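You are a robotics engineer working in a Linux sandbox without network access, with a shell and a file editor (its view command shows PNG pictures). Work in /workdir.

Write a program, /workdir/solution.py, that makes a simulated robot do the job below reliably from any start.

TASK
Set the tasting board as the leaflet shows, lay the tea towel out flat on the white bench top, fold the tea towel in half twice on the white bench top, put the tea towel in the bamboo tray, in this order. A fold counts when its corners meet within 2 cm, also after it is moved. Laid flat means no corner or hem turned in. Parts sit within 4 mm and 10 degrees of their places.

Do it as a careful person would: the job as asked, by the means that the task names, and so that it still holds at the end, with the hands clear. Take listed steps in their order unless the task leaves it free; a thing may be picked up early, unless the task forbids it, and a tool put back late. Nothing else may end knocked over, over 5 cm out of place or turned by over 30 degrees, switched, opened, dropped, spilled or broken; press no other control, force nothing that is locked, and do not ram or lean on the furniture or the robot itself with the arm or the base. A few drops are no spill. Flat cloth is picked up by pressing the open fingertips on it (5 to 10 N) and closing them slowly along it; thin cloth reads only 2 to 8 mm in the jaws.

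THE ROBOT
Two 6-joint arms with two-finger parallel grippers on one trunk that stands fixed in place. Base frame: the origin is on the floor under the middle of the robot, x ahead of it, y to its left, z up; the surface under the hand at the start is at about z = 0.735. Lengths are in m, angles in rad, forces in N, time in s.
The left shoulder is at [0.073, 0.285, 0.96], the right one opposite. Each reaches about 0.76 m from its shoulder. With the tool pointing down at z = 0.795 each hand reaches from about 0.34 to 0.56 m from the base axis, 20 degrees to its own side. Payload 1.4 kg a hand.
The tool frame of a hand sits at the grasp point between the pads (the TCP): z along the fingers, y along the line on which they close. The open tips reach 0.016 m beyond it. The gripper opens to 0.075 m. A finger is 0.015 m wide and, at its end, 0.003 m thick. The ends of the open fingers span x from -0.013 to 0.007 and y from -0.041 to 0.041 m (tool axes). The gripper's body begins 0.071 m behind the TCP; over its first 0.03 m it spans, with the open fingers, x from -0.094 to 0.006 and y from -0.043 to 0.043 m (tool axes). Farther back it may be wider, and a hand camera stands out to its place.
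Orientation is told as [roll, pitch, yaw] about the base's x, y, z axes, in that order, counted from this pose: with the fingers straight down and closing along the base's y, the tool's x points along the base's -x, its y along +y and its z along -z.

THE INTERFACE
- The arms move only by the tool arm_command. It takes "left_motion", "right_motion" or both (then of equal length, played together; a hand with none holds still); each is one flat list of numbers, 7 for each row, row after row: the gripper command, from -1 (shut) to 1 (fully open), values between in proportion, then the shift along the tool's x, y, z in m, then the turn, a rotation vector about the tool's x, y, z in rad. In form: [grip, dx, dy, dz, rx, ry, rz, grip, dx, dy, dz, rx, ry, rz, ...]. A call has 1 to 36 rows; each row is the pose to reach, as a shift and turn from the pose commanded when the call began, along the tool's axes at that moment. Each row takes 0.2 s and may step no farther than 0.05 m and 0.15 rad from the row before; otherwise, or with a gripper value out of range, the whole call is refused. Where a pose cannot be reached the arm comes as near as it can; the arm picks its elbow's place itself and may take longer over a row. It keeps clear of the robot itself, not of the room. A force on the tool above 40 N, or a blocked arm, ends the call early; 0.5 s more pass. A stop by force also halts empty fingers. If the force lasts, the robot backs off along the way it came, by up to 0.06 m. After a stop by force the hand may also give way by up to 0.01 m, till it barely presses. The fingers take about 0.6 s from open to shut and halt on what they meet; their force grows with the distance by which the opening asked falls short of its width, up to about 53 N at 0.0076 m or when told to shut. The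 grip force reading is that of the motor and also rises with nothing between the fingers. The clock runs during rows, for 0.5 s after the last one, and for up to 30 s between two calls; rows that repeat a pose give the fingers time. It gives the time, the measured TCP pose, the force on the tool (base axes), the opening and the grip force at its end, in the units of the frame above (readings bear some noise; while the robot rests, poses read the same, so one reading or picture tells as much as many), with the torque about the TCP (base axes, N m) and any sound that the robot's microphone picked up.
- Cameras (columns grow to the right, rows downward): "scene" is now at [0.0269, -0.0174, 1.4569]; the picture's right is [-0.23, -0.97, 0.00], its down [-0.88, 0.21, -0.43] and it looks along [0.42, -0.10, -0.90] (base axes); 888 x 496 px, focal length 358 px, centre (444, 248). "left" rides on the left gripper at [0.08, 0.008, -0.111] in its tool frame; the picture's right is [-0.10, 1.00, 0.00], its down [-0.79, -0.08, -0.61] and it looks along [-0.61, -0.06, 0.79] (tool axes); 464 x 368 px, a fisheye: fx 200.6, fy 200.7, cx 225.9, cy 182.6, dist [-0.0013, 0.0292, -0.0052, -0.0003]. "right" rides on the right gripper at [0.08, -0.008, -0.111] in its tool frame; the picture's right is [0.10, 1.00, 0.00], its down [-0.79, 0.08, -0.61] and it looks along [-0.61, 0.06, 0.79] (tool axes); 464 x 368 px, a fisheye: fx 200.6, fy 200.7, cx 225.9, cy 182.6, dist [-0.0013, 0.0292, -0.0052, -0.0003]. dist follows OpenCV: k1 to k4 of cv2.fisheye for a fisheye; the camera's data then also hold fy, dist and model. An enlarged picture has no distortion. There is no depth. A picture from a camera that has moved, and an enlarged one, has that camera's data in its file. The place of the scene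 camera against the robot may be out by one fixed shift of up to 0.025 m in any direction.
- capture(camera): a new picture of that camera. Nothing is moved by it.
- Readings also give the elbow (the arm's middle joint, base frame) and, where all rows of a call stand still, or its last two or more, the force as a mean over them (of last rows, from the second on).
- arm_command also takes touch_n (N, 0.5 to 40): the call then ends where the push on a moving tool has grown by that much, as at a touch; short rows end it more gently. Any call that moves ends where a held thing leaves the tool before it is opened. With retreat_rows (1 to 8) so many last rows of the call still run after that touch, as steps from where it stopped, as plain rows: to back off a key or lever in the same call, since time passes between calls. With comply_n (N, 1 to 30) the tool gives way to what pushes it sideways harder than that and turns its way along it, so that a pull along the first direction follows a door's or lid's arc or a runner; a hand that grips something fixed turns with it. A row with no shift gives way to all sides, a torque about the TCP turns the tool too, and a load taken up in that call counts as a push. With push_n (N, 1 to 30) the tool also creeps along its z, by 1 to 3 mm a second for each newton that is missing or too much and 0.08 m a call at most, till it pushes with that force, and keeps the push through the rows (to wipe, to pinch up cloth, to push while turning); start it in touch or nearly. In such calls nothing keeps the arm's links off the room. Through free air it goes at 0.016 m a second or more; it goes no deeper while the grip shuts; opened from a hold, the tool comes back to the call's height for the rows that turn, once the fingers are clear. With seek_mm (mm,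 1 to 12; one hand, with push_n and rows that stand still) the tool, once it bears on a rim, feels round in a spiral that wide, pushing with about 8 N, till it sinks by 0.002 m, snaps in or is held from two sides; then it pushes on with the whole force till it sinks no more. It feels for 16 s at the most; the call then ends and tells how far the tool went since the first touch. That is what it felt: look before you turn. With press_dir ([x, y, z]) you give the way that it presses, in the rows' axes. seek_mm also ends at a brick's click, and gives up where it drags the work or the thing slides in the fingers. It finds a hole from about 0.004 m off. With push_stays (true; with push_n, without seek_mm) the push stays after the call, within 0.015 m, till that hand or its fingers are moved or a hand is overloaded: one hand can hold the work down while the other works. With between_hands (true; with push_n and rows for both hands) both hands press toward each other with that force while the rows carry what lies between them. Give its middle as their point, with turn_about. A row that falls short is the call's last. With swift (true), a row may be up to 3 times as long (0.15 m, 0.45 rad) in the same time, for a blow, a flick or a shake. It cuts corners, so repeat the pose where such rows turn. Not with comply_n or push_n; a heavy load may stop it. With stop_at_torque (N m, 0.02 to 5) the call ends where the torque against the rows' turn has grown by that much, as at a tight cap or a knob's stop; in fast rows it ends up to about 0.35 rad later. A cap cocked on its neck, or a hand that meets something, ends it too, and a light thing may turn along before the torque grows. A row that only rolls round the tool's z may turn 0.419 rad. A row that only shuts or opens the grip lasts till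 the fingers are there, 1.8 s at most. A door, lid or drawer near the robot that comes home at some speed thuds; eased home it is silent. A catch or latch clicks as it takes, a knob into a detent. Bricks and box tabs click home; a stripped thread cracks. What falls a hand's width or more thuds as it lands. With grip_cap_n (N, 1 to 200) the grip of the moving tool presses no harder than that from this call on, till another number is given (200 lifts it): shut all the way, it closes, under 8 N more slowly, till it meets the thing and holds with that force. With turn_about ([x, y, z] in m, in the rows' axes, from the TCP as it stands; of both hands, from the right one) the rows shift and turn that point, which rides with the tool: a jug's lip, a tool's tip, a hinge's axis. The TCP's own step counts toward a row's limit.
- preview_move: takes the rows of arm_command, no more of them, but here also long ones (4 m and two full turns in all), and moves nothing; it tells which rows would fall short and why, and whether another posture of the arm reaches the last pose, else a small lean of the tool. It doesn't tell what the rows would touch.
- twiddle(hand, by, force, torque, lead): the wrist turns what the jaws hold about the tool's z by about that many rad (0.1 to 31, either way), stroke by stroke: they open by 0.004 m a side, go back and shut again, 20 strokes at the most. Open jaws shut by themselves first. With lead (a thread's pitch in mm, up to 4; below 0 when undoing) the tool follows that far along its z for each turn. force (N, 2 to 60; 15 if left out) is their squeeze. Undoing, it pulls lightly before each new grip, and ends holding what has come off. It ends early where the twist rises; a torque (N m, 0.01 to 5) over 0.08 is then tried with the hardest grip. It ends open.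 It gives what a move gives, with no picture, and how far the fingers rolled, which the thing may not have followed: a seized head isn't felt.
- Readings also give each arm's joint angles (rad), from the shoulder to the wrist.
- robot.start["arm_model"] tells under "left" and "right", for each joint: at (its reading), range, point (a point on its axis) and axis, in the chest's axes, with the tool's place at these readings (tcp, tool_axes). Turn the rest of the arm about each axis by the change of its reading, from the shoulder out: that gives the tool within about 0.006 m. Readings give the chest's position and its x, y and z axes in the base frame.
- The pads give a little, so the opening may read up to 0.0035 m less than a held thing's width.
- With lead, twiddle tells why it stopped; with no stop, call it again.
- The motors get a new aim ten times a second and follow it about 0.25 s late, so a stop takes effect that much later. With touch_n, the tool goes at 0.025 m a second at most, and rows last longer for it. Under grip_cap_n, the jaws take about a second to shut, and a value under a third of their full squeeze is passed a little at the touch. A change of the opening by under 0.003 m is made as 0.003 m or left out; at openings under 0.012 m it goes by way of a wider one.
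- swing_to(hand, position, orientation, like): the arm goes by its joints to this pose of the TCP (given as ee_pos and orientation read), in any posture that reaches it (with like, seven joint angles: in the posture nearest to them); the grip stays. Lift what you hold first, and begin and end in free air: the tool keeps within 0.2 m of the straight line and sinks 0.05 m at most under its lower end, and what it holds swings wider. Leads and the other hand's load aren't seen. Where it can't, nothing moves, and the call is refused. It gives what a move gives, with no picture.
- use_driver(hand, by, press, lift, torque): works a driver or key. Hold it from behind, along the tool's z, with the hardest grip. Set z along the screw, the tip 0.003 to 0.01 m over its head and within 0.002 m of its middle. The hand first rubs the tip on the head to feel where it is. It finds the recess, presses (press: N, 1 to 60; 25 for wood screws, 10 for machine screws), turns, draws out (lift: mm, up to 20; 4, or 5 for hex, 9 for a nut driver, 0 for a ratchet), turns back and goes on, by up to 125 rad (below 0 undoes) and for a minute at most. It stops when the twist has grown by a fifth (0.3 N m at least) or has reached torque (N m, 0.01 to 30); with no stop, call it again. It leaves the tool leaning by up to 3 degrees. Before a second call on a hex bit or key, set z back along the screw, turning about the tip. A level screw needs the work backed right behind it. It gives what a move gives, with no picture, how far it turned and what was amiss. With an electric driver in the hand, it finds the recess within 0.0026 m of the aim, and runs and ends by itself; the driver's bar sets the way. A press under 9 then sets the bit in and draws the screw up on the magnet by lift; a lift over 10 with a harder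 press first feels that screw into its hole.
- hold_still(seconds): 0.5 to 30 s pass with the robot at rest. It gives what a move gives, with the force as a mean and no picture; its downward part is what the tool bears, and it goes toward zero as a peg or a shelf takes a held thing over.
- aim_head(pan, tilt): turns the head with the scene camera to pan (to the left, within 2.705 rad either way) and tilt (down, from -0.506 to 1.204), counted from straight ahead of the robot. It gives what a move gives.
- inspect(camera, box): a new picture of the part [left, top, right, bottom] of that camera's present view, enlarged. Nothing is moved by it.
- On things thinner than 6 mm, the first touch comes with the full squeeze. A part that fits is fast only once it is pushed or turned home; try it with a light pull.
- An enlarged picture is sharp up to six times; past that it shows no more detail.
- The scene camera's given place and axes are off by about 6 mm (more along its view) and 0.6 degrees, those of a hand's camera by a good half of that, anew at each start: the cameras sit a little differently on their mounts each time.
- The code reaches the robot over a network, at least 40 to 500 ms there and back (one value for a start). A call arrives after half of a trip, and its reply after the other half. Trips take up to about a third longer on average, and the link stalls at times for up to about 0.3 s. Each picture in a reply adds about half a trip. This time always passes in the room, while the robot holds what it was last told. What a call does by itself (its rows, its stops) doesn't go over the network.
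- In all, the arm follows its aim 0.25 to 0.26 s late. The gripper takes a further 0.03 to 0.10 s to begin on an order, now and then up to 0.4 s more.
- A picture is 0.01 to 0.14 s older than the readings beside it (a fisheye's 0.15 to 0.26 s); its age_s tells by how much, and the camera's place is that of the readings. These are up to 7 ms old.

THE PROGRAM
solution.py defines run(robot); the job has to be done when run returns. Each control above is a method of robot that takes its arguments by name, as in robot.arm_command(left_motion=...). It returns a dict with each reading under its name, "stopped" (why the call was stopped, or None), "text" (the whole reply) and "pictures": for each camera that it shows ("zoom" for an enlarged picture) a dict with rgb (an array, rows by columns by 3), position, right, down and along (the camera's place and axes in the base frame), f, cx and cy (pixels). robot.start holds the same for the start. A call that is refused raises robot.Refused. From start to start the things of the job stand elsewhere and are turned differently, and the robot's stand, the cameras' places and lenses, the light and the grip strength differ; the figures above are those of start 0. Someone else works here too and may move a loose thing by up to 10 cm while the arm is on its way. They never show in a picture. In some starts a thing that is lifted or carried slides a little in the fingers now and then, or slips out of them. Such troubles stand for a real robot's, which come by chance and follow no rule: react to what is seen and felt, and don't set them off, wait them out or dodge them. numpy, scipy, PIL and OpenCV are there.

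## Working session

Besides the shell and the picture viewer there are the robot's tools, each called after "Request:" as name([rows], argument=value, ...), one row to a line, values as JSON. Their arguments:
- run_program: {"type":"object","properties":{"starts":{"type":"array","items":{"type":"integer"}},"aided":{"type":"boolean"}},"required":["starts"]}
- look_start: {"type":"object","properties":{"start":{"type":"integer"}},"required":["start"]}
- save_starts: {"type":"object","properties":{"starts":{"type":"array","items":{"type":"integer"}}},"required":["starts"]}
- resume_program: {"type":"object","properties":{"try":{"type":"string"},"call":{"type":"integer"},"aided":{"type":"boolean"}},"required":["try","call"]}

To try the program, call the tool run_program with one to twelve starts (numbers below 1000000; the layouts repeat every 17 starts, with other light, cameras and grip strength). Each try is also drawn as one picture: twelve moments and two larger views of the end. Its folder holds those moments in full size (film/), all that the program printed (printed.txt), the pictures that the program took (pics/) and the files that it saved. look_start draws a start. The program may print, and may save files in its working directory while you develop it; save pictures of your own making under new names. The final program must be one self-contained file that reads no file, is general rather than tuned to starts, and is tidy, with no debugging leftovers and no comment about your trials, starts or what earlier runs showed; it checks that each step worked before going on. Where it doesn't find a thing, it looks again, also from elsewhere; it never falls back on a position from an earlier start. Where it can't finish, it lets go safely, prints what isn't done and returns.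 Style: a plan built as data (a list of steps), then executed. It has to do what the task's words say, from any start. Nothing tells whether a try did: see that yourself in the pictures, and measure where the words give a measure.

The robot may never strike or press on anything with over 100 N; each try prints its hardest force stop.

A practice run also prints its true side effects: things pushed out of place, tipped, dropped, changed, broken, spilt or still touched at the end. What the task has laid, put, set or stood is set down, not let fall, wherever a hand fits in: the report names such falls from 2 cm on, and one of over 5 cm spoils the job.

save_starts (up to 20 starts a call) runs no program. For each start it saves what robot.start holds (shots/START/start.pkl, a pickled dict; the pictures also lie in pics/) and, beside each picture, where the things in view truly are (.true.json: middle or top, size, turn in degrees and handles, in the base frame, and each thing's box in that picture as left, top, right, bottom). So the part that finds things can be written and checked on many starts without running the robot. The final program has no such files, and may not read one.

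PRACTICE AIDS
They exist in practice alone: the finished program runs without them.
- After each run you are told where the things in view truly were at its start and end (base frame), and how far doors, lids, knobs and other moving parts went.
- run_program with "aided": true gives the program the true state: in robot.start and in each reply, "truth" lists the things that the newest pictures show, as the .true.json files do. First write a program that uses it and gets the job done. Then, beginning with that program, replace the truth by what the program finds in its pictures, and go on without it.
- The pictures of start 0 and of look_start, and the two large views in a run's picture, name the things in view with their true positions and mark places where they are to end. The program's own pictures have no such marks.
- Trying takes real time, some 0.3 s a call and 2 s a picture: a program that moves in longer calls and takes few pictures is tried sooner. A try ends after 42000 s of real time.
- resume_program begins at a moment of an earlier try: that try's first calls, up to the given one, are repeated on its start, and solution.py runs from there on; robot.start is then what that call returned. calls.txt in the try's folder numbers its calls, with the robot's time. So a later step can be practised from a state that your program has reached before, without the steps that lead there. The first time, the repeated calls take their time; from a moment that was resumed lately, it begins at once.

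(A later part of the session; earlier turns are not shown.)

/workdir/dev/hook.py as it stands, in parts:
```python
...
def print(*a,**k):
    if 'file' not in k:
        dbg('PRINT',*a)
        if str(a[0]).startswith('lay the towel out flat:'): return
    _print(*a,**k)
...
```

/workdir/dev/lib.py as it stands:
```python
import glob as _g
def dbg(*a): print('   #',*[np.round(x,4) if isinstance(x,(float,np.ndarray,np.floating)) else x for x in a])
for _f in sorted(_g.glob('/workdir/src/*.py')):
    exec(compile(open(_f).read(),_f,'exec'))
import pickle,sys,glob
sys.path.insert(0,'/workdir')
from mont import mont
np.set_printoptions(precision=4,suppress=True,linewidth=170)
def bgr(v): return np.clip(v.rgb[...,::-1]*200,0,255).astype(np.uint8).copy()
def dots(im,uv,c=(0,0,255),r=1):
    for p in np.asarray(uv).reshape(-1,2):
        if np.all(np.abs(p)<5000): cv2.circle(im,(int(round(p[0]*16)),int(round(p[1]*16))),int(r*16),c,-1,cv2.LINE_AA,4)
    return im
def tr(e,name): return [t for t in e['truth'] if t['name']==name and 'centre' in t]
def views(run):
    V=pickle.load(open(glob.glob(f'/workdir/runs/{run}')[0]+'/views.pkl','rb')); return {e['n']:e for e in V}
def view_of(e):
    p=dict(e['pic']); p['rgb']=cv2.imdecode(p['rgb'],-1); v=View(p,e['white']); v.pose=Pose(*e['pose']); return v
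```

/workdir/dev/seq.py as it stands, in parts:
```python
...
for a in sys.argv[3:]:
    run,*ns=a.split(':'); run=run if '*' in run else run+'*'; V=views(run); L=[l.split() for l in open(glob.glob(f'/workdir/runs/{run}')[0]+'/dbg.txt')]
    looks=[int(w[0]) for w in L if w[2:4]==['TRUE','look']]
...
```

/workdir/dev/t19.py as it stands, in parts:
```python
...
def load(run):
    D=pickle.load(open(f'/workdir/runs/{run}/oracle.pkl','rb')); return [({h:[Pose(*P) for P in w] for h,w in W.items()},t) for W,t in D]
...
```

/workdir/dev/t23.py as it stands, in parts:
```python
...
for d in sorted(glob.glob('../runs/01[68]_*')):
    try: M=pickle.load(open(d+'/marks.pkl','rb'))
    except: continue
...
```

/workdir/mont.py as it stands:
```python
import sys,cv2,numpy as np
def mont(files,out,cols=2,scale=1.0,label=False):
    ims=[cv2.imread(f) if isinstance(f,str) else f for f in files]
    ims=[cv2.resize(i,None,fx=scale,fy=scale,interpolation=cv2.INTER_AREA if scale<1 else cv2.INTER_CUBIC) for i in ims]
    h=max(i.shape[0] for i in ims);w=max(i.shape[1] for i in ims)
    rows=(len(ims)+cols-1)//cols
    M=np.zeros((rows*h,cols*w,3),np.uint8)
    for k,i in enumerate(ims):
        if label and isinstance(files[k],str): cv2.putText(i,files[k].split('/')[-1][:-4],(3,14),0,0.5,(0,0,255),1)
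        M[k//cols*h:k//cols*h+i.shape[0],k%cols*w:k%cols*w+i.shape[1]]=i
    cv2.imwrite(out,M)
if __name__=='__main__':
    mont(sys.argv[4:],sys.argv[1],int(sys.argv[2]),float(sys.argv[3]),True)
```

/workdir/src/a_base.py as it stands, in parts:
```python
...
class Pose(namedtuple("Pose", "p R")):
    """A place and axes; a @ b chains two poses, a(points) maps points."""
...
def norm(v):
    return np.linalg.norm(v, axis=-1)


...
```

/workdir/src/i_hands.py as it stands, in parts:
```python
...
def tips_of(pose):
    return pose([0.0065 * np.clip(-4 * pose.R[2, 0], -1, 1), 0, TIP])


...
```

View /workdir/pics/a.png

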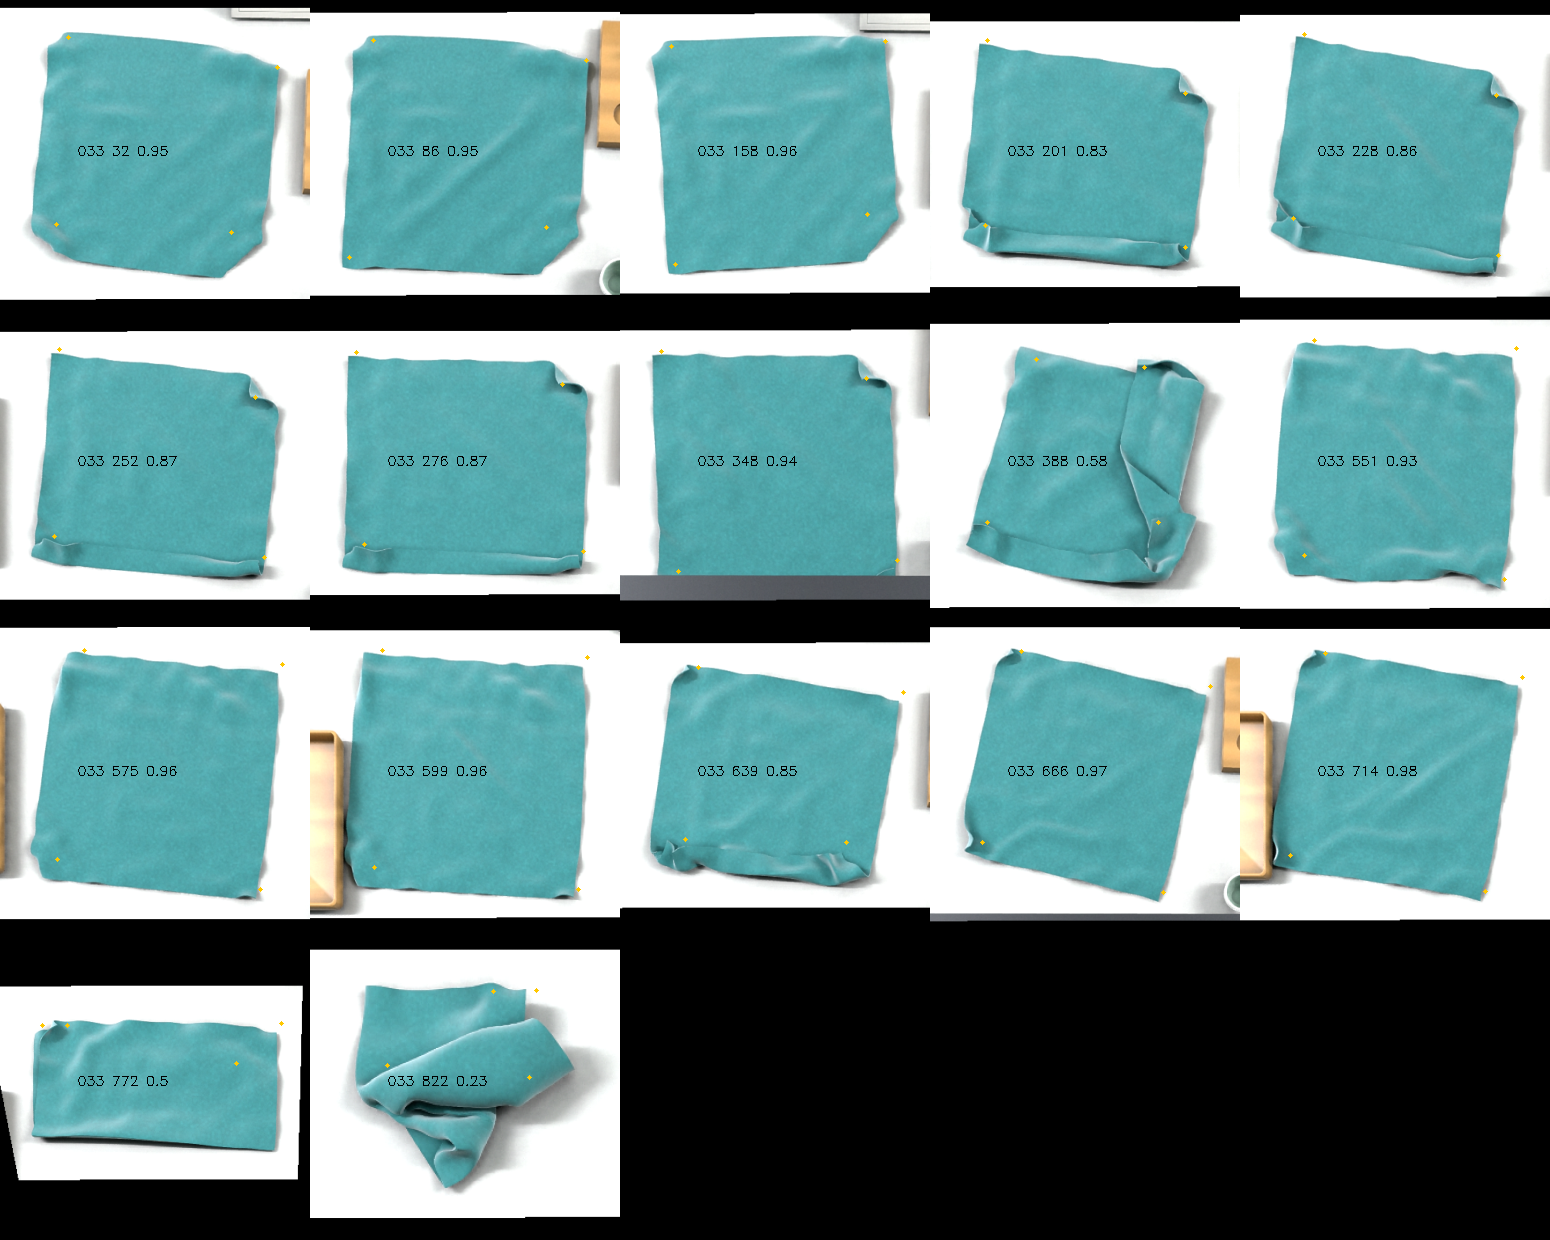

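```bash
cd /workdir/dev; cat > t32.py <<'E'
from lib import *
import re
# strokes: pin slip, towel shift, roll as read
for d in sorted(glob.glob('/workdir/runs/'+sys.argv[1])):
    M=pickle.load(open(d+'/marks.pkl','rb')); L=[l for l in open(d+'/dbg.txt')]
    S=[l for l in L if ' stroke ' in l]; G=[l.split() for l in L if ' gaps ' in l]
    for l in S:
        w=l.replace('[',' ').replace(']',' ').split(); n=int(w[0]); h=w[3]; x=list(map(float,w[4:])); way=np.array(x[6:8])
        a=next((m for m in M if m['n']>n and m['tag']=='pressed'),None); b=next((m for m in M if m['n']>n and m['tag']=='stroked'),None)
        if not b or b['n']-n>40: continue
        Pa,Pb=Pose(*a['tools'][h]),Pose(*b['tools'][h]); pin=lambda P,m:(tips_of(P)[:2]-way*m['w'][h]/2)
        i=int(np.argmin(norm(a['C'][:,:2]-x[:2]))); D=(b['C']-a['C'])[:,:2]@way*1e3; roll=lambda P:P.R[2,1]*np.sign(P.R[:2,1]@way)
        after=next((g for g in G if int(g[0])>n),None)
        print(d[-3:],n,h[0],np.round(x[:2],2),'gap %2.0f/%2.0f'%(x[4]*1e3,x[5]*1e3),'set',x[8:],'roll %.3f %.3f'%(roll(Pa),roll(Pb)),'pin %+3.0f'%((pin(Pb,b)-pin(Pa,a))@way*1e3),'corner %+3.0f'%D[i],'towel %+3.0f'%D[i-2],'z',int(b['C'][i,2]*1e3-736))
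E
python3 t32.py '033*'; sed -n '/STEP fold the towel in half$/,/STEP put/p' ../runs/033*/dbg.txt | grep -v "cloth seen\|survey\|not a" | cut -c1-200
```

```text
192 32 l [ 0.26 -0.05] gap 34/28 set [0.01, 9.0] roll 0.010 0.012 pin  -3 corner +59 towel +58 z 0
192 62 l [0.24 0.2 ] gap 26/20 set [0.01, 9.0] roll 0.012 -0.056 pin -19 corner +52 towel +10 z 0
192 86 l [0.51 0.19] gap 14/18 set [0.01, 9.0] roll 0.010 0.002 pin  -6 corner +38 towel +24 z -1
192 110 r [ 0.53 -0.07] gap 17/ 6 set [0.01, 9.0] roll 0.010 -0.003 pin  -6 corner +56 towel +33 z 0
192 134 l [0.56 0.21] gap 13/15 set [0.01, 9.0] roll 0.010 0.006 pin  -6 corner +37 towel +28 z 0
192 201 l [ 0.22 -0.02] gap 52/12 set [0.01, 9.0] roll 0.018 -0.001 pin  -8 corner +35 towel +16 z 2
192 228 l [0.25 0.26] gap 42/15 set [0.01, 9.0] roll 0.021 -0.003 pin  -5 corner +43 towel +21 z 3
192 252 r [ 0.48 -0.04] gap 33/23 set [0.01, 9.0] roll 0.000 -0.015 pin  -4 corner +50 towel +35 z 20
192 276 l [ 0.23 -0.06] gap 38/ 8 set [0.01, 9.0] roll 0.008 -0.004 pin  -6 corner +38 towel +20 z 4
192 300 l [0.22 0.23] gap 33/ 7 set [0.01, 9.0] roll 0.012 -0.008 pin  -4 corner +44 towel +19 z 5
192 324 l [0.18 0.09] gap 27/ 0 set [0.01, 9.0] roll 0.009 -0.003 pin  -4 corner +36 towel +22 z 6
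192 551 l [0.27 0.25] gap 21/17 set [0.01, 9.0] roll 0.031 0.021 pin  -0 corner +60 towel +42 z -1
192 575 l [0.53 0.26] gap 14/ 8 set [0.01, 9.0] roll 0.009 0.003 pin  -4 corner +59 towel +48 z 0
192 639 l [ 0.22 -0.03] gap 56/19 set [0.01, 9.0] roll 0.013 -0.006 pin  -8 corner +41 towel +17 z 1
192 666 l [0.55 0.19] gap 15/15 set [0.01, 9.0] roll 0.008 0.008 pin  -4 corner +61 towel +48 z 14
192 690 l [0.29 0.28] gap 12/ 8 set [0.01, 9.0] roll 0.015 -0.006 pin  -6 corner +64 towel +52 z 21
 714 1617.3 STEP fold the towel in half
 722 1617.3 TRUE look 0.98 0.758 [[514, -9, 738], [226, 41, 736], [274, 304, 758], [546, 256, 749]]
 722 1617.3 lay plan 0.4901 [0.393 0.133 0.74 ] [-0.995  0.1   -0.   ] 0.0636
 732 1637.3 hover right [-2.726  3.187  8.749]
 735 1640.3 hover right [-0.397 -0.795  7.351]
 738 1643.6 pressed right 0.4491 [ 0.287 -1.647  0.101] [1.3, 4.2, 10.6]
 741 1647.1 hover left [-0.559  2.126  6.838]
 744 1650.6 hover left [-1.308  0.682  5.793]
 747 1654.1 pressed left -1.0935 [ 1.509 -0.71   1.339] [-0.6, -0.3, 9.6]
 747 1654.1 TRUE pressed 0.97 0.759 [[515, -8, 738], [227, 40, 736], [279, 308, 759], [545, 257, 749]] ('l', [409, 302, 737], 40.6) ('r', [363, 25, 736], 43.4)
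 748 1659.0 STOP stopped in row 10 (right hand): the held thing left the tool; the commanded pose ('l', [0.41, 0.302, 0.755], [-0.1, 0.4, -0.4]) ('r', [0.362, 0.025, 0.754], [1.1, 0.8, 0.5]) gap 0.018
 750 1661.5 TRUE shut 0.82 0.759 [[502, -7, 739], [249, 51, 736], [327, 308, 754], [531, 260, 749]] ('l', [410, 301, 737], 2.1) ('r', [363, 24, 735], 2.1)
 751 1662.7 TRUE lifted 0.85 0.761 [[503, -6, 739], [246, 48, 736], [307, 303, 757], [528, 262, 749]] ('l', [407, 302, 750], 2.1) ('r', [361, 22, 742], 2.1)
 756 1667.2 TRUE hung [0, 0] 0.12 0.894 [[382, 16, 748], [360, 32, 749], [391, 303, 770], [431, 274, 763]] ('l', [405, 303, 884], 2.1) ('r', [363, 29, 883], 2.1)
 759 1675.9 TRUE laid [[0.74, -0.08, -0.67], [0.7, -0.19, -0.69]] 0.51 0.752 [[540, -21, 737], [490, 34, 736], [531, 280, 736], [532, 247, 752]] ('l', [406, 271, 740], 2.1) ('r', [387, -6, 748], 2.1)
 761 1678.6 TRUE opened 0.5 0.753 [[539, -22, 737], [490, 34, 736], [537, 275, 736], [537, 243, 752]] ('l', [411, 271, 744], 12.3) ('r', [392, -7, 752], 11.9)
 762 1680.2 TRUE out 0.5 0.753 [[539, -22, 737], [490, 34, 736], [537, 275, 736], [537, 243, 752]] ('l', [363, 276, 749], 12.3) ('r', [347, -1, 758], 11.9)
 772 1689.8 TRUE look 0.5 0.753 [[539, -22, 737], [490, 34, 736], [537, 275, 736], [537, 243, 752]]
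 772 1689.8 FOLD1 [0.156 0.3   0.137 0.301] [0.154 0.305 0.154 0.305] [0.003 0.011 0.015 0.001]
 772 1689.8 PRINT fold_once True 0.5 [ 36  74 215 246 265 297]
 772 1689.8 STEP fold the towel in half again
 780 1689.8 TRUE look 0.5 0.753 [[539, -22, 737], [490, 34, 736], [537, 275, 736], [537, 243, 752]]
 780 1689.8 lay plan 0.0 [0.357 0.212 0.742] [-0.003  1.     0.   ] 0.0514
 788 1705.1 hover left [-3.671 -3.759  8.001]
 791 1708.1 hover left [-3.234 -3.396  8.617]
 794 1711.1 hover left [-0.759 -3.089  8.517]
 797 1714.1 hover left [-0.728 -1.879 10.58 ]
 800 1716.8 pressed left 1.2198 [-1.66  -0.744  0.514] [1.1, -0.5, 13.6]
 800 1716.8 TRUE pressed 0.5 0.753 [[539, -21, 737], [489, 34, 736], [537, 275, 736], [537, 243, 752]] ('l', [465, 135, 738], 41.6)
 802 1726.0 TRUE shut 0.45 0.763 [[542, -4, 738], [491, 47, 736], [537, 267, 736], [535, 233, 751]] ('l', [464, 135, 737], 2.1)
 803 1727.1 TRUE lifted 0.46 0.764 [[542, -1, 738], [490, 48, 736], [538, 267, 736], [535, 233, 751]] ('l', [460, 136, 744], 2.1)
 806 1730.6 TRUE hung [0] 0.18 0.903 [[551, 117, 761], [468, 95, 736], [494, 221, 736], [531, 153, 781]] ('l', [465, 136, 893], 2.1)
 809 1738.8 TRUE laid [[-0.01, -0.72, -0.69]] 0.22 0.784 [[425, 69, 759], [350, 74, 736], [360, 198, 736], [424, 106, 745]] ('l', [355, 211, 742], 2.1)
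 811 1741.0 TRUE opened 0.23 0.782 [[425, 68, 758], [350, 74, 736], [360, 197, 736], [424, 105, 746]] ('l', [353, 203, 747], 14.0)
 812 1742.5 TRUE out 0.23 0.782 [[425, 68, 758], [350, 74, 736], [360, 197, 736], [424, 105, 746]] ('l', [353, 248, 751], 14.0)
 822 1748.7 TRUE look 0.23 0.782 [[425, 68, 758], [350, 74, 736], [360, 197, 736], [424, 105, 746]]
 822 1748.7 FOLD2 [0.16  0.065 0.135 0.109] [0.156 0.117 0.156 0.117] [0.003 0.01  0.007 0.002]
 822 1748.7 PRINT fold_again True 0.23 [ 39  78  81 113 123 146]
 822 1748.7 STEP put the towel in the tray
```

```bash
cd /workdir/dev; cat > chain.py <<'E'
import numpy as np
def arm(rows,model,T,dt):
    """rows: cumulative (x,z) each 0.2 s -> hand track"""
    t=np.arange(0,T,dt); R=np.vstack([[0,0],rows]); k=np.arange(len(R))*0.2
    u=np.stack([np.interp(t,k,R[:,i]) for i in range(2)],1); w,zeta,tau=model; x=np.zeros(2); v=np.zeros(2); f=np.zeros(2); out=[]
    for ui in u:
        f+=(ui-f)*min(dt/tau,1); v+=(w*w*(f-x)-2*zeta*w*v)*dt; x=x+v*dt; out.append(x)
    return np.array(out)
def sim(rowsets,L,clear,hook,model,mu=0.4,ell=0.017,drag=0.6,T=None,dt=0.001):
    """batch over rowsets; hook: rest angles of the lowest hinges (forward +). gives tip angle at first touch, final overlap"""
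    c=0.0143; n=int(round(L/c)); T=T or 0.2*max(map(len,rowsets))+0.7
    H=np.stack([arm(np.array(r,float),model,T,dt) for r in rowsets],1)+[0,n*c+clear]; B=len(rowsets)
    rest=np.zeros(n-1); rest[-len(hook):]=hook
    ang=np.concatenate([[0],np.cumsum(rest)]); X=np.tile(np.vstack([[0,0],np.cumsum(c*np.stack([np.sin(ang),-np.cos(ang)],1),0)])+H[0,0],(B,1,1)); Vv=np.zeros_like(X)
    m=np.full(n+1,c); m[-1]=c/2; W=1/m; W[0]=0; k=9.81*ell**3/c; first=np.full(B,np.nan); tf=np.full(B,np.nan)
    H=np.concatenate([np.tile(H[:1],(600,1,1)),H])
    for i,h in enumerate(H):
        d=np.diff(X,axis=1); a=np.arctan2(d[...,0],-d[...,1]); nr=np.stack([np.cos(a),np.sin(a)],-1)/c
        rate=np.sum(np.diff(Vv,axis=1)*nr,-1); M=k*((np.diff(a,axis=1)-rest+np.pi)%(2*np.pi)-np.pi+0.004*np.diff(rate,axis=1))
        Q=np.zeros((B,n)); Q[:,:-1]+=M; Q[:,1:]-=M; F=np.zeros_like(X); F[:,1:]+=Q[...,None]*nr; F[:,:-1]-=Q[...,None]*nr
        Vv+=dt*(F*W[:,None]+[0,-9.81]-(drag if i>600 else 12)*Vv); P=X+dt*Vv; P[:,0]=h; push=np.zeros((B,n+1))
        for _ in range(12):
            for s in (0,1):
                j=np.arange(s,n,2); d=P[:,j+1]-P[:,j]; l=np.linalg.norm(d,axis=-1,keepdims=True); e=d/l*(l-c)/(W[j]+W[j+1])[:,None]
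                P[:,j]+=e*W[j,None]; P[:,j+1]-=e*W[j+1,None]
            pen=np.maximum(-P[...,1],0); P[...,1]+=pen; push+=pen
        sl=P[...,0]-X[...,0]; P[...,0]-=np.clip(sl,-mu*push,mu*push)
        Vv=(P-X)/dt; X=P; t=(push.max(1)>0)&np.isnan(first); d=X[:,-1]-X[:,-3]; first[t]=np.degrees(np.arctan2(d[t,0],-d[t,1])); tf[t]=(i-600)*dt
    return first,tf,X[:,-1,0]-X[:,-3,0]<0
MODELS=[(20,0.7,0.1),(12,0.8,0.08),(14,0.5,0.12)]
def slow(a,b,step):
    a,b=np.array(a),np.array(b); k=int(np.ceil(np.linalg.norm(b-a)/step)); return [a+(b-a)*(i+1)/k for i in range(k)]
if __name__=='__main__':
    L=0.13; end=(0.19,-0.115)
    C={'slow':slow((0,0),(0.07,-0.045),0.015)+slow((0.07,-0.045),end,0.015),
       'normal max':slow((0,0),(0.08,-0.055),0.049)+slow((0.08,-0.055),end,0.03),
       'swift .10/.05':[(0.10,-0.05),(0.15,-0.08),end],
       'swift .13/.065':[(0.13,-0.065),(0.17,-0.09),end],
       'swift .13/.04,.05/.05':[(0.13,-0.04),(0.18,-0.09),end],
       'swift .08/.06':[(0.08,-0.06),(0.15,-0.085),end],
       'wind .05 +.12/.07':[(-0.05,0),(0.07,-0.07),(0.13,-0.09),(0.15,-0.11)],
       'wind .05,0 +.12/.07':[(-0.05,0),(-0.05,0),(0.07,-0.07),(0.13,-0.09),(0.15,-0.11)],
       'wind .1 +.13/.07':[(-0.1,0),(0.03,-0.07),(0.1,-0.09),(0.12,-0.11)],
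       'wind .05,.05 +.13/.07':[(-0.05,0),(-0.1,0),(0.03,-0.07),(0.1,-0.09),(0.12,-0.11)],
       'wind up':[(-0.06,0.02),(0.06,-0.06),(0.13,-0.09),(0.15,-0.11)]}
    res={k:'' for k in C}
    for model in MODELS:
        ok=np.zeros(len(C))
        for hk in (0,15,25,35,45,60):
            f,t,good=sim(list(C.values()),L,0.012,np.radians([hk,hk,0]),model); ok+=good*(hk>0)
            if hk==0: f0,t0=f,t
        for k,a,b,o in zip(C,f0,t0,ok): res[k]+=f' | {a:4.0f} deg t{b:.2f} ok to {2*(0,15,25,35,45,60)[int(o)]:3d}'
    for k in C: print(f'{k:24s}',res[k])
E
time python3 chain.py
```

```text
slow                      |    1 deg t0.49 ok to  70 |    0 deg t0.53 ok to  70 |    0 deg t0.51 ok to  70
normal max                |  -11 deg t0.25 ok to 120 |  -10 deg t0.29 ok to  90 |  -10 deg t0.28 ok to 120
swift .10/.05             |  -13 deg t0.22 ok to 120 |  -15 deg t0.25 ok to 120 |  -14 deg t0.24 ok to 120
swift .13/.065            |   -9 deg t0.20 ok to 120 |  -13 deg t0.23 ok to 120 |  -11 deg t0.22 ok to 120
swift .13/.04,.05/.05     |  -50 deg t0.33 ok to 120 |  -38 deg t0.34 ok to 120 |  -46 deg t0.35 ok to 120
swift .08/.06             |   -3 deg t0.18 ok to 120 |   -5 deg t0.22 ok to  90 |   -4 deg t0.21 ok to 120
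wind .05 +.12/.07         |    9 deg t0.38 ok to 120 |    4 deg t0.40 ok to 120 |    9 deg t0.40 ok to 120
wind .05,0 +.12/.07       |  -52 deg t0.68 ok to 120 |  -44 deg t0.70 ok to 120 |  -51 deg t0.71 ok to 120
wind .1 +.13/.07          |   18 deg t0.38 ok to 120 |   13 deg t0.41 ok to 120 |   19 deg t0.41 ok to 120
wind .05,.05 +.13/.07     |  -73 deg t0.74 ok to 120 |  -59 deg t0.75 ok to 120 |  -70 deg t0.76 ok to 120
wind up                   |  -66 deg t0.57 ok to 120 |  -53 deg t0.58 ok to 120 |  -66 deg t0.59 ok to 120
real	1m2.545s
user	1m2.576s
sys	0m0.032s
```

```bash
cd /workdir; ls; ls src dev; wc -l src/*.py
```

```text
dev
mont.py
pics
runs
shots
solution.py
src
src_v2
src_v3
src_v4
start0
dev:
__pycache__
big.py
brief.sh
brief2.sh
build.py
cams.py
chain.py
collect1.py
d7.pkl
fitk.py
hook.py
k0.py
layouts.py
lib.py
mock.py
mock4.py
mock6.py
mockbot.py
nips.py
pin.pkl
pin.py
raw.py
rig0.py
rounds.py
seq.py
show.py
t1.py
t10.py
t11.py
t12.py
t13.py
t14.py
t15.py
t16.py
t17.py
t18.py
t19.py
t2.py
t20.py
t21.py
t22.py
t23.py
t24.py
t25.py
t26.py
t27.py
t28.py
t29.py
t3.py
t30.py
t31.py
t32.py
t4.py
t5.py
t6.py
t7.py
t8.py
t9.py
tops.py
variants.py
variants4.py
variants6.py
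x1.py
x2.py
x3.py
x4.py
x5.py
x6.py

src:
a_base.py
b_arm.py
c_view.py
d_space.py
d_things.py
e_find.py
f_world.py
g_tea.py
h_cloth.py
i_hands.py
j_towel.py
k_folds.py
z_plan.py
   109 src/a_base.py
   278 src/b_arm.py
   267 src/c_view.py
   106 src/d_space.py
   117 src/d_things.py
   182 src/e_find.py
   220 src/f_world.py
   285 src/g_tea.py
   166 src/h_cloth.py
   247 src/i_hands.py
   249 src/j_towel.py
   166 src/k_folds.py
    62 src/z_plan.py
  2454 total
```

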